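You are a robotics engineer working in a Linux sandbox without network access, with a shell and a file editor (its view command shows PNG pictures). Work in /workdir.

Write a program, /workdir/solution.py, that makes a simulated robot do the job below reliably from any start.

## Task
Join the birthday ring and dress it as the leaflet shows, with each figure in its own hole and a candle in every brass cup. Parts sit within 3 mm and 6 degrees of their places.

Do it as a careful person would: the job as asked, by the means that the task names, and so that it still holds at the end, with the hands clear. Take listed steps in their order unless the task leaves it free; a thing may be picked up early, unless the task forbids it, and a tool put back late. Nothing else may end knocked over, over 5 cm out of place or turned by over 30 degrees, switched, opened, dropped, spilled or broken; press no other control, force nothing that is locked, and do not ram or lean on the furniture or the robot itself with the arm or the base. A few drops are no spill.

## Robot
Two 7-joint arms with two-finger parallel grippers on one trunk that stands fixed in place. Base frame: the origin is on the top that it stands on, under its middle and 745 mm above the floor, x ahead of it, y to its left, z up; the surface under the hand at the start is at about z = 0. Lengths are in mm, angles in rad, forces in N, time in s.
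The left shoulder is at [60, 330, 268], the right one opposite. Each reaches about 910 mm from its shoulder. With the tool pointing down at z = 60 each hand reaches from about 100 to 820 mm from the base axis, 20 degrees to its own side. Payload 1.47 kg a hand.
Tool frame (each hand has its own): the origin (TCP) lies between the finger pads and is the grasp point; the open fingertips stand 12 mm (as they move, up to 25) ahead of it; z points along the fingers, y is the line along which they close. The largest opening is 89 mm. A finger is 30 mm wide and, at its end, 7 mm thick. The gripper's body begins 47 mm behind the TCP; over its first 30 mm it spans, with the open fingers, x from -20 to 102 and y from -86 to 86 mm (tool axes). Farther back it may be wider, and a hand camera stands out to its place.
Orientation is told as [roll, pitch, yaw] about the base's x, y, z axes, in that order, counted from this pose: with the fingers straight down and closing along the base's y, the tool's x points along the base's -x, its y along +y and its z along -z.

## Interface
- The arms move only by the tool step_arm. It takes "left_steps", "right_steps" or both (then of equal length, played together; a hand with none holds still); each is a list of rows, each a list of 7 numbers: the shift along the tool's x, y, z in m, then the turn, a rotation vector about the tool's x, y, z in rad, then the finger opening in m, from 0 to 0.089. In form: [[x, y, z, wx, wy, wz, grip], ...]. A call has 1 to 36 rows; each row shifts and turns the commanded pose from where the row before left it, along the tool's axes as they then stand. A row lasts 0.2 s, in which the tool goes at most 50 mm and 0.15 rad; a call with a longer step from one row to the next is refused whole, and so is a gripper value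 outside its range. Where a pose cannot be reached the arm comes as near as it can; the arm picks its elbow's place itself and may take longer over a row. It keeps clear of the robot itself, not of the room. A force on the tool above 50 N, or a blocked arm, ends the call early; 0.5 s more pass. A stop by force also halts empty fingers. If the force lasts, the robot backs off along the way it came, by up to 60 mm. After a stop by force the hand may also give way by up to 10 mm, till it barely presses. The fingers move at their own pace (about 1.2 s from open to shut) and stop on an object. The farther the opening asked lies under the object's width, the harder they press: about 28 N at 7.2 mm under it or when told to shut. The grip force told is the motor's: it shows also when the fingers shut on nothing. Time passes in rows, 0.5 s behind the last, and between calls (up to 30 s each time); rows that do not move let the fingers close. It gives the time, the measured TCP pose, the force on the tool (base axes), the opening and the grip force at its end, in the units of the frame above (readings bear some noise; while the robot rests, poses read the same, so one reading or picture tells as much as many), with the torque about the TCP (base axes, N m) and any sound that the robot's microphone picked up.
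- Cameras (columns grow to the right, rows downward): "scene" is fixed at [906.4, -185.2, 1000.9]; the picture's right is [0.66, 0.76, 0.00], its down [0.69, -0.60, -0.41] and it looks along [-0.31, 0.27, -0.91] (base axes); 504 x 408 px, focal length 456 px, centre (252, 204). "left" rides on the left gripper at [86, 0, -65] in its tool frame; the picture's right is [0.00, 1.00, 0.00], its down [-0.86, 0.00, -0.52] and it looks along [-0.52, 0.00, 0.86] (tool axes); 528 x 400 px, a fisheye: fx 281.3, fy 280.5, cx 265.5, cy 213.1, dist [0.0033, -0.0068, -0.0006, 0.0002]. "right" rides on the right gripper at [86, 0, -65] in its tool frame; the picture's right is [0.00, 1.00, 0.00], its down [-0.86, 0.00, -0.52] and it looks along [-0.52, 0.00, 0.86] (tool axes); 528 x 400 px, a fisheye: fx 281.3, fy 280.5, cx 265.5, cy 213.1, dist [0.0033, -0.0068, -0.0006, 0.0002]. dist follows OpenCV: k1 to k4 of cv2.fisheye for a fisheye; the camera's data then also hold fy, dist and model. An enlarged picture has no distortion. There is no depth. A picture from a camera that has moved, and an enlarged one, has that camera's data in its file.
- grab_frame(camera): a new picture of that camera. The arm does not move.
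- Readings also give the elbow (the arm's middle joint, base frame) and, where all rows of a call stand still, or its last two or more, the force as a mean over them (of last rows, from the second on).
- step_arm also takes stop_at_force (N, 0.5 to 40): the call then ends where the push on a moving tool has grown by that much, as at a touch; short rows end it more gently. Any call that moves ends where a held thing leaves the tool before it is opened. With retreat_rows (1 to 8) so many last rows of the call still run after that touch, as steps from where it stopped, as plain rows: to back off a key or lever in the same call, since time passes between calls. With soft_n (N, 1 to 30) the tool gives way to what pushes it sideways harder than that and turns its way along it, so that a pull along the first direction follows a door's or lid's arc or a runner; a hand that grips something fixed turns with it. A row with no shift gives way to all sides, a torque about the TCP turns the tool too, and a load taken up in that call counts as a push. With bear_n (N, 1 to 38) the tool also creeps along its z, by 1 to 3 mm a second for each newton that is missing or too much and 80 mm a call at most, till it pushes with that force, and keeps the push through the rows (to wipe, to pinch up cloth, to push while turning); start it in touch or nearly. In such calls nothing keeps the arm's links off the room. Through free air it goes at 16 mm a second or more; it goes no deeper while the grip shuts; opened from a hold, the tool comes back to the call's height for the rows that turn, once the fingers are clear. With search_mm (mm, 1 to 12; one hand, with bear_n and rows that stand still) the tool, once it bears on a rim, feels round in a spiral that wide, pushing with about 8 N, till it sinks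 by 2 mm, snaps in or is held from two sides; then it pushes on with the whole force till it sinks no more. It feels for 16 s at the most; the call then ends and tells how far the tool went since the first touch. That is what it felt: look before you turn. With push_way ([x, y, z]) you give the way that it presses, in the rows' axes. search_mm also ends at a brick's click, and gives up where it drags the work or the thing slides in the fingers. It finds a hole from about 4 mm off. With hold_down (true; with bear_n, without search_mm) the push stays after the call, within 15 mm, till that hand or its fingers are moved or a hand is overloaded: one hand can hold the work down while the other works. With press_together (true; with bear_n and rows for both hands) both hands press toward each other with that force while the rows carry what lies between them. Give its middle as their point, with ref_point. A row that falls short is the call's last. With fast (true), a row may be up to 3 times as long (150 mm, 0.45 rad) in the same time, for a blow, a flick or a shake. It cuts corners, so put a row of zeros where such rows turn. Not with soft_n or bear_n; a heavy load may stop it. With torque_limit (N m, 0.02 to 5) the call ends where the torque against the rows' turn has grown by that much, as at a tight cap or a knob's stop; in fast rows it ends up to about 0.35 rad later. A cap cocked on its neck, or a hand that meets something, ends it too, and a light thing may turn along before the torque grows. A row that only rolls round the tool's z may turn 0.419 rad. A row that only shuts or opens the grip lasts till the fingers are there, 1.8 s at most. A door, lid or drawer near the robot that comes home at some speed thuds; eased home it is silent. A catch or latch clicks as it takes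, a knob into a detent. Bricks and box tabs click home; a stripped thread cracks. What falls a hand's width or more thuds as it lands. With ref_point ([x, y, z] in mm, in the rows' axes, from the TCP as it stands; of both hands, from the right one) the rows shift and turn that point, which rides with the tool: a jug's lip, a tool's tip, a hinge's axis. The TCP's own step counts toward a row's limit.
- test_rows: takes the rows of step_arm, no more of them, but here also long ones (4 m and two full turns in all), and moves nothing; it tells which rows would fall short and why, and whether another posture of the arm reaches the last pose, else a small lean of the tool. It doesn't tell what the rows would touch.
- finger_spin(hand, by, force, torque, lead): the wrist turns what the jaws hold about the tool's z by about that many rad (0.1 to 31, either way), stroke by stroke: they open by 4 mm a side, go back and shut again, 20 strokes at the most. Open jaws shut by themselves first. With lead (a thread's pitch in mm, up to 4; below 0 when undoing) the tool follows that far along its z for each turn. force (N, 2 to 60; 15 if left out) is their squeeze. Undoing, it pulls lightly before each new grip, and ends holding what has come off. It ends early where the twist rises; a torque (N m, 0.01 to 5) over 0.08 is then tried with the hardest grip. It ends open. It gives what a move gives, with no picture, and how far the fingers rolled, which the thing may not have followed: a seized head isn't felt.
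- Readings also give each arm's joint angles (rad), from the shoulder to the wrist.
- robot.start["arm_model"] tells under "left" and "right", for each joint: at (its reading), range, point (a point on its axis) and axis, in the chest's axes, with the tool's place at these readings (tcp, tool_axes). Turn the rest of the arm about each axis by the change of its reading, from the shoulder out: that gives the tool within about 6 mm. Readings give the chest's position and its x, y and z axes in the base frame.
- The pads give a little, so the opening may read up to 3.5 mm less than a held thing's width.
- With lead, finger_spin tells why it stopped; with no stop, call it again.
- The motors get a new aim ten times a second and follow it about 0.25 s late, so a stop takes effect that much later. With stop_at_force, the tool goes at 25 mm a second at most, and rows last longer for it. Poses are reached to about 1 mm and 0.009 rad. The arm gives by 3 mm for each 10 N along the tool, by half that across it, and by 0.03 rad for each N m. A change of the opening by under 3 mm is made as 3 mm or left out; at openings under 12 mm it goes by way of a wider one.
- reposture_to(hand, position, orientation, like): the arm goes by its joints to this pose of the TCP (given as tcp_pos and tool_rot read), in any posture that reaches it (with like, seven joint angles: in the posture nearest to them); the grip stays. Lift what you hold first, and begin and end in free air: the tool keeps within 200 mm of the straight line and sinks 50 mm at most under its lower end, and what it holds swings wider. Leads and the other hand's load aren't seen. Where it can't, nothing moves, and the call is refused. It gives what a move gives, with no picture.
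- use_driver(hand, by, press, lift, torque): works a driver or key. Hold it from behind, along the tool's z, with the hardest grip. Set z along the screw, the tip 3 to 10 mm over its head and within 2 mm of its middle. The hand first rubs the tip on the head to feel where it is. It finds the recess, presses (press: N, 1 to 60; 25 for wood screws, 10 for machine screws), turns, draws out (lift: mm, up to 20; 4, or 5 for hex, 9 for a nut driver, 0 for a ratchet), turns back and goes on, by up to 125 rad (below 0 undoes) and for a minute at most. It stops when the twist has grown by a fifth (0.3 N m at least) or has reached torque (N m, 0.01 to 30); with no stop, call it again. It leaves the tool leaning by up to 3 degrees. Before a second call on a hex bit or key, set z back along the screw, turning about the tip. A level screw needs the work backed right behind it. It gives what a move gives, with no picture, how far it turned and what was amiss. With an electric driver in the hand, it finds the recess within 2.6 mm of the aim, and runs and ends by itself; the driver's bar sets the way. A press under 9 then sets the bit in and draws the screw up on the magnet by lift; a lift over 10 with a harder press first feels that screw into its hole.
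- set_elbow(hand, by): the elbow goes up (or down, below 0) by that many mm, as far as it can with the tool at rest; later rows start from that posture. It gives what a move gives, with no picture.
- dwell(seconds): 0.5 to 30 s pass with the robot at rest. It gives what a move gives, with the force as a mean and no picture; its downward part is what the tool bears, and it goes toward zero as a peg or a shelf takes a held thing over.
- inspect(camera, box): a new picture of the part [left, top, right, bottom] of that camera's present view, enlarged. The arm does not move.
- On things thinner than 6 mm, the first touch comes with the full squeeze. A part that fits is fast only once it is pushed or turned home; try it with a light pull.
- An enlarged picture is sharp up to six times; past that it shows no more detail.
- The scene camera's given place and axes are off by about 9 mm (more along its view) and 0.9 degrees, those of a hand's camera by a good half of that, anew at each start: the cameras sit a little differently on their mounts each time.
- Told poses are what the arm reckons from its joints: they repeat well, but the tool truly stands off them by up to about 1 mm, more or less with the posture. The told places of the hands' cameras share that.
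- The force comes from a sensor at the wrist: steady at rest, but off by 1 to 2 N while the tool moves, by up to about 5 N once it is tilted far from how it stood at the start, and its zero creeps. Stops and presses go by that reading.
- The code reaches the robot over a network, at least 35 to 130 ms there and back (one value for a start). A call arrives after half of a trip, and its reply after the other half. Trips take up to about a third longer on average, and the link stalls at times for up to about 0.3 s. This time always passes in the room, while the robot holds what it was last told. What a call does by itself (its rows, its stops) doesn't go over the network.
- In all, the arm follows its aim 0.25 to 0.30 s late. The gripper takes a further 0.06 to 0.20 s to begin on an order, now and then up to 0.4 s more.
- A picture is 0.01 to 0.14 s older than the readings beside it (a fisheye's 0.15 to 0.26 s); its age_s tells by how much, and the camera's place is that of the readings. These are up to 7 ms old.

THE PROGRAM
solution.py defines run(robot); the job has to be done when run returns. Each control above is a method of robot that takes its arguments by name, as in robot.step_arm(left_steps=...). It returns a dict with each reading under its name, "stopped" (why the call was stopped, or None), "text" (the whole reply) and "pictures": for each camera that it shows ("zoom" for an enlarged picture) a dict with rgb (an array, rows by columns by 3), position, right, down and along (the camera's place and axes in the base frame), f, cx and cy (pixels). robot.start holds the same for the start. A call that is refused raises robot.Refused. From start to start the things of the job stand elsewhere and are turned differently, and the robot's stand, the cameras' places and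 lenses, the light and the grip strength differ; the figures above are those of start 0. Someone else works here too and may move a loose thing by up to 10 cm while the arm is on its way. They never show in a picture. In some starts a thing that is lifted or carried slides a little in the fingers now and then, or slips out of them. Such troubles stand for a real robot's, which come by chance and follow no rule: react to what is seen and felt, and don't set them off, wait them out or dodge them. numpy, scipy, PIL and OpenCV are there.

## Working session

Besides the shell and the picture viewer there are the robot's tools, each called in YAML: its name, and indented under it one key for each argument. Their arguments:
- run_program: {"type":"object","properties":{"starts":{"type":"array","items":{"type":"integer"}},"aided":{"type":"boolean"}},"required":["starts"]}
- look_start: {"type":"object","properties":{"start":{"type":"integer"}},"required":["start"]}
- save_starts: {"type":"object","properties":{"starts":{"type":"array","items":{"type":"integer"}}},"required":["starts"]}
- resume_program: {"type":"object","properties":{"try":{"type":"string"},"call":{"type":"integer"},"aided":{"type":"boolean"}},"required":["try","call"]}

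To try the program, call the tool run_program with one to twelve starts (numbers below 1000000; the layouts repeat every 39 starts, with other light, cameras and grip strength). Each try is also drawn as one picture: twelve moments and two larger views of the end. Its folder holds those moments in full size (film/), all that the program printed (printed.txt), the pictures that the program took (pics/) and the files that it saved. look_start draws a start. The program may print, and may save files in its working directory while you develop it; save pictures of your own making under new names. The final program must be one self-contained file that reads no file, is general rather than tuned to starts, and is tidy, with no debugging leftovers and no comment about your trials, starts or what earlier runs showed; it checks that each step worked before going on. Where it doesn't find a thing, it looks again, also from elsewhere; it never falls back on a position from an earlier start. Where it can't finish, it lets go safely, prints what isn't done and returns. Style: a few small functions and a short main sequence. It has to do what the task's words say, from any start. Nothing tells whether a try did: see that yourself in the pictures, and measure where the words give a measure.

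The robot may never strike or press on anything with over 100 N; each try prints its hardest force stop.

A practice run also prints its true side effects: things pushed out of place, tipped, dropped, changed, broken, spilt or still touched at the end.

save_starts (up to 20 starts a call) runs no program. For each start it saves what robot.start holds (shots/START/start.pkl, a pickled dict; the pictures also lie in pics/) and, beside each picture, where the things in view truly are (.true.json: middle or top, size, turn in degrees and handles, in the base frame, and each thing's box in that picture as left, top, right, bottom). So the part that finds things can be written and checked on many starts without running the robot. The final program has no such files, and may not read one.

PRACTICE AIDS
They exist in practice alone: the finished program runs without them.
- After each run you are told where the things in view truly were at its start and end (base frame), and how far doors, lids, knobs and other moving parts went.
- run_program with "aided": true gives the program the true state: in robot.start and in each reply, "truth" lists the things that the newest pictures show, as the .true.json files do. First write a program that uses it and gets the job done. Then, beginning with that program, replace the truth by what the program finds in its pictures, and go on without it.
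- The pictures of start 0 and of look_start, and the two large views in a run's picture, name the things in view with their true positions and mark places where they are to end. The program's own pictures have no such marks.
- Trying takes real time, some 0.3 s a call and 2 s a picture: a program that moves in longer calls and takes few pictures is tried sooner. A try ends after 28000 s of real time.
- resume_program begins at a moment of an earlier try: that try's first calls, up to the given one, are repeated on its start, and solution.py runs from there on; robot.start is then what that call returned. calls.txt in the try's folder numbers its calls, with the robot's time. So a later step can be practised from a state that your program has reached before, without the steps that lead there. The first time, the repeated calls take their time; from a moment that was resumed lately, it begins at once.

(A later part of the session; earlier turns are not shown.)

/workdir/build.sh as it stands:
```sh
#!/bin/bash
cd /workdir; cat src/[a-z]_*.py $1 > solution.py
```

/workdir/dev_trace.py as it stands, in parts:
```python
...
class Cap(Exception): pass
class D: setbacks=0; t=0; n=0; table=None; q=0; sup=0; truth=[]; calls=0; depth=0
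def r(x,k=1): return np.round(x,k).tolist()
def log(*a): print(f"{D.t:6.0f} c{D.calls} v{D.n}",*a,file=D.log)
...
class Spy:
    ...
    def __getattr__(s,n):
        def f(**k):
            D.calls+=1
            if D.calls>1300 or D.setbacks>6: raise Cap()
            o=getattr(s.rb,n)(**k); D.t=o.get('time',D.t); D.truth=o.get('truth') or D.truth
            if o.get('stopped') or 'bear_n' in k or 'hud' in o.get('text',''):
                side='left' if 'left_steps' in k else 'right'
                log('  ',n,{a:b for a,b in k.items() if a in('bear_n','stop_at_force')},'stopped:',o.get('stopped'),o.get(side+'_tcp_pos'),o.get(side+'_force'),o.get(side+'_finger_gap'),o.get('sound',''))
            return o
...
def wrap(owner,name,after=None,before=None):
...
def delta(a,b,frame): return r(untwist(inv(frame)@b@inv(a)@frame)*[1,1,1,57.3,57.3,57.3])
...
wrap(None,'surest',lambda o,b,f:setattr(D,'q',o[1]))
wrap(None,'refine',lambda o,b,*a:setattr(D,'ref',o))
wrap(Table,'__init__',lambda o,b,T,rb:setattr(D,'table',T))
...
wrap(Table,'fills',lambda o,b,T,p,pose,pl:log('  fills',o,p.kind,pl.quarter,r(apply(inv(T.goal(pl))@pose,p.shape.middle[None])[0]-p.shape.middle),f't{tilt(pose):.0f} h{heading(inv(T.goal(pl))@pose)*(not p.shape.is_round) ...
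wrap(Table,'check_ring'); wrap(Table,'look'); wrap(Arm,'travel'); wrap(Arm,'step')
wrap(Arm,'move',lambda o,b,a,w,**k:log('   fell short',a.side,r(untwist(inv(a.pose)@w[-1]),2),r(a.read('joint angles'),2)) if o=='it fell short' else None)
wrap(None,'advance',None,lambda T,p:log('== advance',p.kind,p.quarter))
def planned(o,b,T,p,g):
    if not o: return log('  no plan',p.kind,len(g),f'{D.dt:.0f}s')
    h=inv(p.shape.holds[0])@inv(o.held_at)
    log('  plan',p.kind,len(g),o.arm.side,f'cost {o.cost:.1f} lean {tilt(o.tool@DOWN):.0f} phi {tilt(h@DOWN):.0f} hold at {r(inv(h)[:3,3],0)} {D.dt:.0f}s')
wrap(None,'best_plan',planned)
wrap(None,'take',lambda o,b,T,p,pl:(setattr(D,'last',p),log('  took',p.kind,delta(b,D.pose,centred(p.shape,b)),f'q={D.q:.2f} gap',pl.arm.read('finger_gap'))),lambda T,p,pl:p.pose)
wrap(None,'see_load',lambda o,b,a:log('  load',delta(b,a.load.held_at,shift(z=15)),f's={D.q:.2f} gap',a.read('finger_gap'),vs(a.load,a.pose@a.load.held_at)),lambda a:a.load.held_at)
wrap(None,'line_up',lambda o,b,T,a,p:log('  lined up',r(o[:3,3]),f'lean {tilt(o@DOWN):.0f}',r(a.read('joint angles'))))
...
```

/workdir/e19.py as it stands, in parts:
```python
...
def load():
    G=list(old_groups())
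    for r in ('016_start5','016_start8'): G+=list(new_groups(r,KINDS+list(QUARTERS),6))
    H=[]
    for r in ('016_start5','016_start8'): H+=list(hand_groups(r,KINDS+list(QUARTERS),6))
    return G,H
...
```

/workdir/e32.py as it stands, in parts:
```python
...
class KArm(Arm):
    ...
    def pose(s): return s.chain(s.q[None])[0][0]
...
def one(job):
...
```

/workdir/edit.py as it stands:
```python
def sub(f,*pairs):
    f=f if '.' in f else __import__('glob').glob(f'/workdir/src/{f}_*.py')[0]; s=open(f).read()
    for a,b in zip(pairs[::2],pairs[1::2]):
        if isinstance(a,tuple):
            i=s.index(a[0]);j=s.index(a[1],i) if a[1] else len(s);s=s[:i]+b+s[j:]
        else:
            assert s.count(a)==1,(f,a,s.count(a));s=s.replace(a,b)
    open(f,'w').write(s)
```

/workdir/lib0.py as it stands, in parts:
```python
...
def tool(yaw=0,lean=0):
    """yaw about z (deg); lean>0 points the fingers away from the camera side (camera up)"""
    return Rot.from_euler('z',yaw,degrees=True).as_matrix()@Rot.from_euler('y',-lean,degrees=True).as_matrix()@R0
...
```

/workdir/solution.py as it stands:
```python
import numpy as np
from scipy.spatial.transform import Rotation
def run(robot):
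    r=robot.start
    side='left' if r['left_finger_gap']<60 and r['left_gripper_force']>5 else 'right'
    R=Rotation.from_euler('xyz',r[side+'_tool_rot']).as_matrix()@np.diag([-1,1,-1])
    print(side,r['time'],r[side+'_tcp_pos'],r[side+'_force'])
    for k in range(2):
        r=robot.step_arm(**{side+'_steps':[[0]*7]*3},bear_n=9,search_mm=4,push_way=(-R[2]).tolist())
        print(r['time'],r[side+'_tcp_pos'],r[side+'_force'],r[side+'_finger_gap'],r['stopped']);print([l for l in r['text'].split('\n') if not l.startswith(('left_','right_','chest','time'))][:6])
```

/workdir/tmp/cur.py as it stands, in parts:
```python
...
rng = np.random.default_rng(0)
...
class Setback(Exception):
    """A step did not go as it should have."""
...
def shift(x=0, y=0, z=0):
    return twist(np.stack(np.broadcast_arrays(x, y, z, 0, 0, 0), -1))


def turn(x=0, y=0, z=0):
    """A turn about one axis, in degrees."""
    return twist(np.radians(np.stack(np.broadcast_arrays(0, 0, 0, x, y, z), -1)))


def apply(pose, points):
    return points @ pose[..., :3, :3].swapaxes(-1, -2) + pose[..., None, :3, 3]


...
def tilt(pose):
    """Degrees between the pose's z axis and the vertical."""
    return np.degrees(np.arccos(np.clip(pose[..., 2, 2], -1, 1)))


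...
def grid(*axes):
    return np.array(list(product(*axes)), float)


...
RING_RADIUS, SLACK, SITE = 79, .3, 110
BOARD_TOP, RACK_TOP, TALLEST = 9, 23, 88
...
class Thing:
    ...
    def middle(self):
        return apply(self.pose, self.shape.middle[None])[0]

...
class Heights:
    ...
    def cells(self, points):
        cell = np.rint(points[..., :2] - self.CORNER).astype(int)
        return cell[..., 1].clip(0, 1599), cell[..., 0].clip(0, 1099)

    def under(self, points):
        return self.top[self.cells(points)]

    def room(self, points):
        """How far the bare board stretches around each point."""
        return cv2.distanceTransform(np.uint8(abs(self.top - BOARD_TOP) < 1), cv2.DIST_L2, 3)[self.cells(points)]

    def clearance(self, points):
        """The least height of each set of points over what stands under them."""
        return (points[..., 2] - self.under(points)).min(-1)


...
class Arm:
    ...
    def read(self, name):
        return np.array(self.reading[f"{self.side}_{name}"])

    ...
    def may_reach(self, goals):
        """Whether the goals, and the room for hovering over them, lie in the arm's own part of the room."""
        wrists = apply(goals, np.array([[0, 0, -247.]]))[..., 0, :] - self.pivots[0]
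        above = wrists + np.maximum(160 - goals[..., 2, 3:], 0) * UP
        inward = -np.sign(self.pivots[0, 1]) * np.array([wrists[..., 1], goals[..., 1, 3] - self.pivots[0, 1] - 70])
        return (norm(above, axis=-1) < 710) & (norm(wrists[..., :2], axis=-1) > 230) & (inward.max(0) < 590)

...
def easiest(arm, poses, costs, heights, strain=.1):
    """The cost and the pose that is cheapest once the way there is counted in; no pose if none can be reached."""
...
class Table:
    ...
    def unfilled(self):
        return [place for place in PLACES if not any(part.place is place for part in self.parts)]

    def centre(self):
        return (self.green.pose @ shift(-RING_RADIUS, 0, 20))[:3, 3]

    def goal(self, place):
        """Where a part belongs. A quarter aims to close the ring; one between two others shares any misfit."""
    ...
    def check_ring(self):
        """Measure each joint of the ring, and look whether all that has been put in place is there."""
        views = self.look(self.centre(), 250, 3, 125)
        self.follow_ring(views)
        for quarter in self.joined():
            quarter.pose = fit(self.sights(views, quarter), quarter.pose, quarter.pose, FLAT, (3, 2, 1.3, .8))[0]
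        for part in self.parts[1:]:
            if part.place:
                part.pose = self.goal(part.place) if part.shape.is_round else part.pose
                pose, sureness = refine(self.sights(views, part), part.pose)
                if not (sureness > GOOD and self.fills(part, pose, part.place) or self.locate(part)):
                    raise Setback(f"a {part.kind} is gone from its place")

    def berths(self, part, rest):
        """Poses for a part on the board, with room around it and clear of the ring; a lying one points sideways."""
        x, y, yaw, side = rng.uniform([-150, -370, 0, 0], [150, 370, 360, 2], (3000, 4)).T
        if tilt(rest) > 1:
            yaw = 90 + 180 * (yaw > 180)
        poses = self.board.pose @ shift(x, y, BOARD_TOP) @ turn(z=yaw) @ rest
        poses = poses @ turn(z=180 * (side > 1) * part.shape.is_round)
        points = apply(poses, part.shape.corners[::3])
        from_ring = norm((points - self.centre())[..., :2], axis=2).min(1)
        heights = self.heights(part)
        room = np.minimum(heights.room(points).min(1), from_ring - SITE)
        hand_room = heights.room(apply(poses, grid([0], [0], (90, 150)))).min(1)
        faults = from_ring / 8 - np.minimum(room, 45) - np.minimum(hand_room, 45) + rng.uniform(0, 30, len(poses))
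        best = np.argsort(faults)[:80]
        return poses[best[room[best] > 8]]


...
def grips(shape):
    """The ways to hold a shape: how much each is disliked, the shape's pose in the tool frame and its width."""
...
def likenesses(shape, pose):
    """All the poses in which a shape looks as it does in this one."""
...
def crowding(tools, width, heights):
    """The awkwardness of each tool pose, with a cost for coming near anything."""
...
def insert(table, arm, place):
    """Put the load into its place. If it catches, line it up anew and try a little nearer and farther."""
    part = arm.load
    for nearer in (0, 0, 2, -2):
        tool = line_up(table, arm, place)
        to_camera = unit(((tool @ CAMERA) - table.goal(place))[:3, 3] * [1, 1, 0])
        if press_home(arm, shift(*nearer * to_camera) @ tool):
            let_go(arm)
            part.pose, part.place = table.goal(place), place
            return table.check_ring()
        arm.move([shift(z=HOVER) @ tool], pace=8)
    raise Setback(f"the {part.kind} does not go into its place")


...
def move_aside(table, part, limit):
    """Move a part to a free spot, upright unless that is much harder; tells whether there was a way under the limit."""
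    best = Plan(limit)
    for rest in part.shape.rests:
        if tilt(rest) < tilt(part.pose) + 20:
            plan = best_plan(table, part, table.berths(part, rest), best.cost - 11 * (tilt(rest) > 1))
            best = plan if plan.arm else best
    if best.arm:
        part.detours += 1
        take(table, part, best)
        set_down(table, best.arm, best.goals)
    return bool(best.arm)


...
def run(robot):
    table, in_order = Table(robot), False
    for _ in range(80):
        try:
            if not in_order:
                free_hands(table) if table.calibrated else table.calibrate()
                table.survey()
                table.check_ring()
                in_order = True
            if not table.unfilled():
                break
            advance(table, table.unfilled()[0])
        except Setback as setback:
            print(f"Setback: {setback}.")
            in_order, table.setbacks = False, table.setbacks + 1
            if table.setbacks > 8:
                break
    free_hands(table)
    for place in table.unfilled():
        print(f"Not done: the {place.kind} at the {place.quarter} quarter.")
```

```bash
cd /workdir && export OMP_NUM_THREADS=1 && python - <<'E'
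from edit import sub
sub('b',("    def room(self, points):","    def clearance("),'''    def room(self, points):
        """How far the bare board, or the bare table, stretches around each point."""
        bare = (self.top == cv2.erode(self.top, None)) & (self.top <= BOARD_TOP)
        return cv2.distanceTransform(np.uint8(bare), cv2.DIST_L2, 3)[self.cells(points)]

''')
sub('e',("    def berths(",None),'''    def berths(self, part, rest):
        """Poses for a part with room around it, clear of the ring; a lying one points to the left or right."""
        heights, count = self.heights(part), 3000
        x, y, yaw = rng.uniform([-140, -450, 0], [140, 450, 360], (count, 3)).T
        yaw = yaw if tilt(rest) < 1 else rng.choice([-90, 90], count)
        spin = rng.choice([0, 180 * part.shape.is_round], count)
        poses = shift(self.board.pose[0, 3] + x, y) @ turn(z=yaw) @ rest @ turn(z=spin)
        poses[:, 2, 3] += heights.under(poses[:, :3, 3])
        points = apply(poses, np.r_[part.shape.corners[::6], part.shape.cloud[::3]])
        from_ring = norm((points - self.centre())[..., :2], axis=2).min(1)
        room = np.minimum(heights.room(points).min(1), from_ring - SITE)
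        hand_room = heights.room(apply(poses, grid([0], [0], (90, 150)))).min(1)
        way = from_ring + norm(poses[:, :3, 3] - part.middle, axis=1) / 2
        faults = way / 10 - np.minimum(room, 45) - np.minimum(hand_room, 45) + rng.uniform(0, 30, count)
        return poses[room > 8][np.argsort(faults[room > 8])[:80]]
''')
sub('f','''    part = arm.load
    with suppress(Setback):
        berths = np.concatenate([table.berths(part, rest) for rest in part.shape.rests])
''','''    part = arm.load
    with suppress(Setback):
        berths = np.concatenate([table.berths(part, rest, arm.pose[:3, 3]) for rest in part.shape.rests])
''',"table.berths(part, rest), best.cost","table.berths(part, rest, part.middle), best.cost")
sub('e',"def berths(self, part, rest):","def berths(self, part, rest, near):","poses[:, :3, 3] - part.middle","poses[:, :3, 3] - near")
E
timeout 570 python e32.py 0,1 4 7 19 27 17 20 22 25 33 32
```

```text
4/0 16s m-fir0>0R:1(0,0) cup0R:4(20,20) m-gno112>93L:3(2,17) gno93L:11(33,60)
7/0 18s m-fir100>100L:2(0,0) cup63L:11(16,70) fir100L:13(50,50)
19/0 14s m-cup110>63R:9(10,57F) cup63R:8(13,50) aco84L:7(44,40)
27/0 15s m-gno60>0L:5(30,30) m-fir100>100L:5(10,10) fir100R:10(50,50)
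17/0 11s m-cup63>0L:8(3,60) gno94L:11(34,60)
20/0 34s m-cup111>63R:12(34,17F) cup63R:7(53,10) cup0L:4(20,20) m-cup107>63L:8(37,7F) cup63L:8(13,50) m-fir73>0L:6(23,50) gno94L:11(34,60)
22/0 5s m-fir100>0R:9(60,40) red0R:6(20,20)
25/0 8s m-cup107>63L:6(7,37) cup63L:8(13,50)
33/0 10s m-red0>0R:3(10,10) m-fir100>100L:2(10,10) fir100R:10(50,50)
32/0 7s m-blu0>0L:1(0,0) m-fir56>0R:12(25,50)
4/1 16s m-fir0>0R:1(0,0) cup0R:4(20,20) m-gno112>93L:3(2,17) gno93L:11(23,70)
7/1 17s m-fir100>100L:2(0,0) cup63L:11(16,70) fir100R:10(50,50)
19/1 14s m-cup110>63R:9(10,57F) cup63R:8(13,50) aco84L:7(44,40)
27/1 16s m-gno60>0L:5(30,30) m-fir100>100L:5(10,10) fir100R:10(50,50)
17/1 11s m-cup63>0L:7(53,10) gno94L:11(34,60)
20/1 31s m-cup111>63R:11(16,57F) cup63R:8(13,50) cup0L:4(20,20) m-cup107>63L:6(7,37) cup63L:8(13,50) fir73R:8(3,70) gno94L:11(34,60)
22/1 5s m-fir100>0L:9(60,40) red0R:6(20,20)
25/1 11s m-cup107>63L:8(37,7F) cup63L:8(13,50)
33/1 61s m-red0>0R:3(10,10) m-fir100>100L:2(10,10) m-fir100>100L:2(0,0) m-fir100>100L:2(0,0) m-fir100>100L:2(0,0) m-fir100>100L:2(0,0) m-fir100>100L:2(0,0) m-fir100>100L:2(0,0) m-fir100>100L:2(0,0) m-fir100>100L:2(0,0) m-fir100>100L:2(0,0) m-fir100>100L:2(0,0) m-fir100>100L:2(0,0) m-fir100>100L:2(0,0) m-fir100>100L:2(0,0) m-fir100>100L:2(0,0) m-fir100>100L:2(0,0) m-fir100>100L:2(0,0)
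32/1 4s m-blu0>0R:2(0,0) !!there is no way to take the fir
```

```bash
cd /workdir && export OMP_NUM_THREADS=1 && cat > e34.py <<'E'
from e32 import *
import e32
w0=e32.world
def w(s,k):
    global T;T=w0(s,k);return T
e32.world=w
ma=cur.move_aside;N=[0]
def spy(T,p,l):
    o=ma(T,p,l);print(p.kind,o,p.middle.round(),p.pose[:3,2].round(1));N[0]+=1
    if N[0]>4: raise Setback('x')
    return o
cur.move_aside=spy
print(one((33,1)),T.centre(),T.leaflet.pose[:2,3])
p=next(p for p in T.parts if p.kind=='fir');H=T.heights(p);st=likenesses(p.shape,p.pose);G=likenesses(p.shape,T.goal(T.unfilled()[0]))
for dis,h,w in grips(p.shape):
    tk=st@inv(h);c=crowding(tk,w,H);pt=G@inv(h);d=crowding(pt,w,H)
    if c.min()+d.min()<99: print(round(dis,1),w,round(np.degrees(np.arctan2(h[0,2],-h[2,2]))),c.min().round(1),d.min().round(1),[(int(a.may_reach(tk[c<99]).sum()),round(easiest(a,tk,c,H)[0],1),round(easiest(a,pt,d,H)[0],1)) for a in T.arms])
E
python e34.py | head -30 | sed 's/np.float64//g'
```

```text
red True [ 547. -422.   10.] [-0.  0.  1.]
fir True [478. 439.  14.] [ 0.   1.  -0.2]
fir True [630. 448.  14.] [ 0.   1.  -0.2]
fir True [688.  47.  23.] [ 0.  -1.  -0.2]
fir False [688.  47.  23.] [ 0.  -1.  -0.2]
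33/1 17s m-red0>0R:3(10,10) m-fir100>100L:3(10,10) m-fir100>100L:2(0,0) m-fir100>100L:2(0,0) !!x [ 5.45400000e+02 -9.67470971e-15  2.90000000e+01] [380.   0.]
2.3 27.4 -50 3.3 4.1 [(0, inf, (4.2)), (1, (3.4), (4.2))]
2.3 27.4 -40 5.1 2.4 [(0, inf, (2.5)), (1, (5.3), (2.5))]
1.6 27.4 -40 5.1 3.2 [(0, inf, (3.3)), (1, (5.3), (3.3))]
3.1 27.4 -40 5.1 3.2 [(0, inf, (3.3)), (2, (5.3), (3.3))]
2.4 27.4 -40 5.1 5.2 [(0, inf, (5.3)), (2, (5.3), (5.3))]
4.3 19.4 -40 7.1 2.0 [(0, inf, (2.1)), (1, (7.3), (2.1))]
5.1 19.4 -40 5.1 2.0 [(0, inf, (2.1)), (1, (5.3), (2.1))]
```

```bash
cd /workdir && export OMP_NUM_THREADS=1 && python - <<'E'
from edit import sub
sub('e',"rng.choice([-90, 90], count)","np.copysign(90, -y)","a lying one points to the left or right.","a lying one points to the table's middle.")
E
timeout 575 python e32.py 1,2,3 17 20 22 25 33 10 29 35 37 4 27 | cut -c1-220
```

```text
17/1 12s m-cup63>0L:7(53,10) gno94L:11(34,60)
20/1 35s m-cup111>110R:4(9,10F) m-cup110>63R:6(10,37) cup63R:7(63,0) cup0L:4(20,20) m-cup107>63L:6(7,37) cup63L:7(63,0) fir73R:8(3,70) gno94L:11(34,60)
22/1 5s m-fir100>0L:9(60,40) red0R:6(20,20)
25/1 11s m-cup107>63L:8(37,7F) cup63L:7(53,10)
33/1 25s m-red0>0R:3(10,10) m-can0>0L:1(0,0) m-fir100>100L:3(10,10) fir100R:10(50,50)
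10/1 10s m-fir0>0L:1(0,0) m-red0>0R:2(0,0) m-cup63>0L:8(3,60)
29/1 11s m-cup63>0R:10(43,20F)
35/1 4s gno70L:6(30,40)
37/1 11s m-fir0>0L:1(0,0) m-cup0>0L:1(0,0) m-cup63>0L:11(26,60)
4/1 15s m-fir0>0R:1(0,0) cup0R:4(20,20) m-gno112>93L:3(2,17) gno93L:11(33,60)
27/1 15s m-gno60>0L:5(30,30) m-fir100>100L:5(10,10) fir100L:10(50,50)
17/2 11s m-cup63>0L:8(3,60) gno94L:11(34,60)
20/2 26s m-cup111>63R:12(44,7F) cup63R:7(63,0) cup0L:4(20,20) m-cup107>63L:5(7,37) cup63L:7(63,0) fir73R:8(35,40) gno94L:11(34,60)
22/2 5s m-fir100>0L:9(60,40) red0R:6(20,20)
25/2 9s m-cup107>63L:9(16,37F) cup63L:7(53,10)
33/2 15s m-red0>0R:3(10,10) m-fir100>100L:4(15,0) fir100R:10(50,50)
10/2 10s m-fir0>0R:1(0,0) m-red0>0R:3(0,0) m-cup63>0L:6(13,50)
29/2 7s cup63L:9(63,0)
35/2 7s gno70L:9(32,40)
37/2 7s m-fir0>0L:1(0,0) m-cup0>0L:1(0,0) m-cup63>0L:7(13,50)
4/2 17s m-fir0>0R:1(0,0) cup0R:4(20,20) m-gno112>93L:3(2,17) gno93L:11(33,60)
27/2 17s m-gno60>0L:5(30,30) m-fir100>100L:5(10,10) fir100L:10(50,50)
17/3 14s cup63L:9(14,60) gno94L:11(34,60)
20/3 29s m-cup111>63R:13(14,47F) cup63R:8(13,50) cup0L:4(20,20) m-cup107>63L:5(7,37) cup63L:7(63,0) fir73R:8(35,40) gno94L:11(34,60)
22/3 6s m-fir100>100R:2(0,0) red0R:6(20,20) fir100L:11(50,50)
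25/3 8s m-cup107>63L:5(7,37) cup63L:7(53,10)
33/3 11s m-red0>0R:3(10,10) m-fir100>0L:13(61,40)
10/3 10s m-fir0>0R:1(0,0) m-red0>0R:2(0,0) m-cup63>0L:6(13,50)
29/3 11s m-cup63>0R:8(14,60)
35/3 10s gno70L:9(10,60)
37/3 8s m-fir0>0L:1(0,0) m-cup0>0L:1(0,0) m-cup63>0L:7(13,50)
4/3 47s m-fir0>0R:1(0,0) cup0R:4(20,20) cup8R:4(12,20) m-can0>0R:1(0,0) m-gno112>93L:3(2,17) gno93L:11(33,60)
27/3 16s m-gno60>0L:5(30,30) m-fir100>100L:5(10,10) fir100L:10(50,50)
```

```bash
cd /workdir && export OMP_NUM_THREADS=1 && python - <<'E'
from edit import sub
sub('e',"""        for part in self.parts[1:]:
            if part.place:
                part.pose = self.goal(part.place) if part.shape.is_round else part.pose
                pose, sureness""","""        placed = [part for part in self.parts[1:] if part.place]
        with_candle = [part.place.quarter for part in placed if part.kind == "candle"]
        for part in placed:
            if part.place and not (part.kind == "cup" and part.place.quarter in with_candle):
                part.pose = self.goal(part.place) if part.shape.is_round else part.pose
                pose, sureness""")
sub('f',"except Setback as setback:","except (Setback, robot.Refused) as setback:")
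sub('dev_trace.py',("def planned(","wrap(None,'best_plan'"),'''def planned(o,b,T,p,g,limit=np.inf):
    if not o.arm: return log('  no plan',p.kind,len(g),f'limit {limit:.0f} {D.dt:.0f}s')
    h=o.held_at
    log('  plan',p.kind,len(g),o.arm.side,f'cost {o.cost:.1f} lean {tilt(o.tool@DOWN):.0f} phi {np.degrees(np.arctan2(h[0,2],-h[2,2])):.0f} w{o.width} {D.dt:.0f}s')
''',"log('  load',delta(b,a.load.held_at,shift(z=15)),f's={D.q:.2f} gap'","log('  load',delta(b,a.load.held_at,shift(z=15)),f's={D.best:.2f} gap'",
"wrap(None,'refine'","wrap(None,'fit',lambda o,b,*a,**k:setattr(D,'best',max(D.best,o[1])))\nwrap(None,'refine'",
"),lambda a:a.load.held_at)","),lambda a:(setattr(D,'best',0),a.load.held_at)[1])","setbacks=0;","setbacks=0; best=0;",
"D.calls>1300","D.calls>1400","wrap(Table,'check_ring');","wrap(None,'press_home',lambda o,b,a,t:log('  pressed',o,r((a.pose-t)[:3,3])))\nwrap(Arm,'rest',lambda o,b,a,h:log('  rest failed',a.side,r(a.read('joint angles'),2)) if norm((a.pose-a.home)[:3,3])>30 else None)\nwrap(Table,'check_ring');")
E
./build.sh dev_trace.py && python -c "import solution" && python -m pyflakes solution.py 2>/dev/null | head
```

```text
(no output)
```

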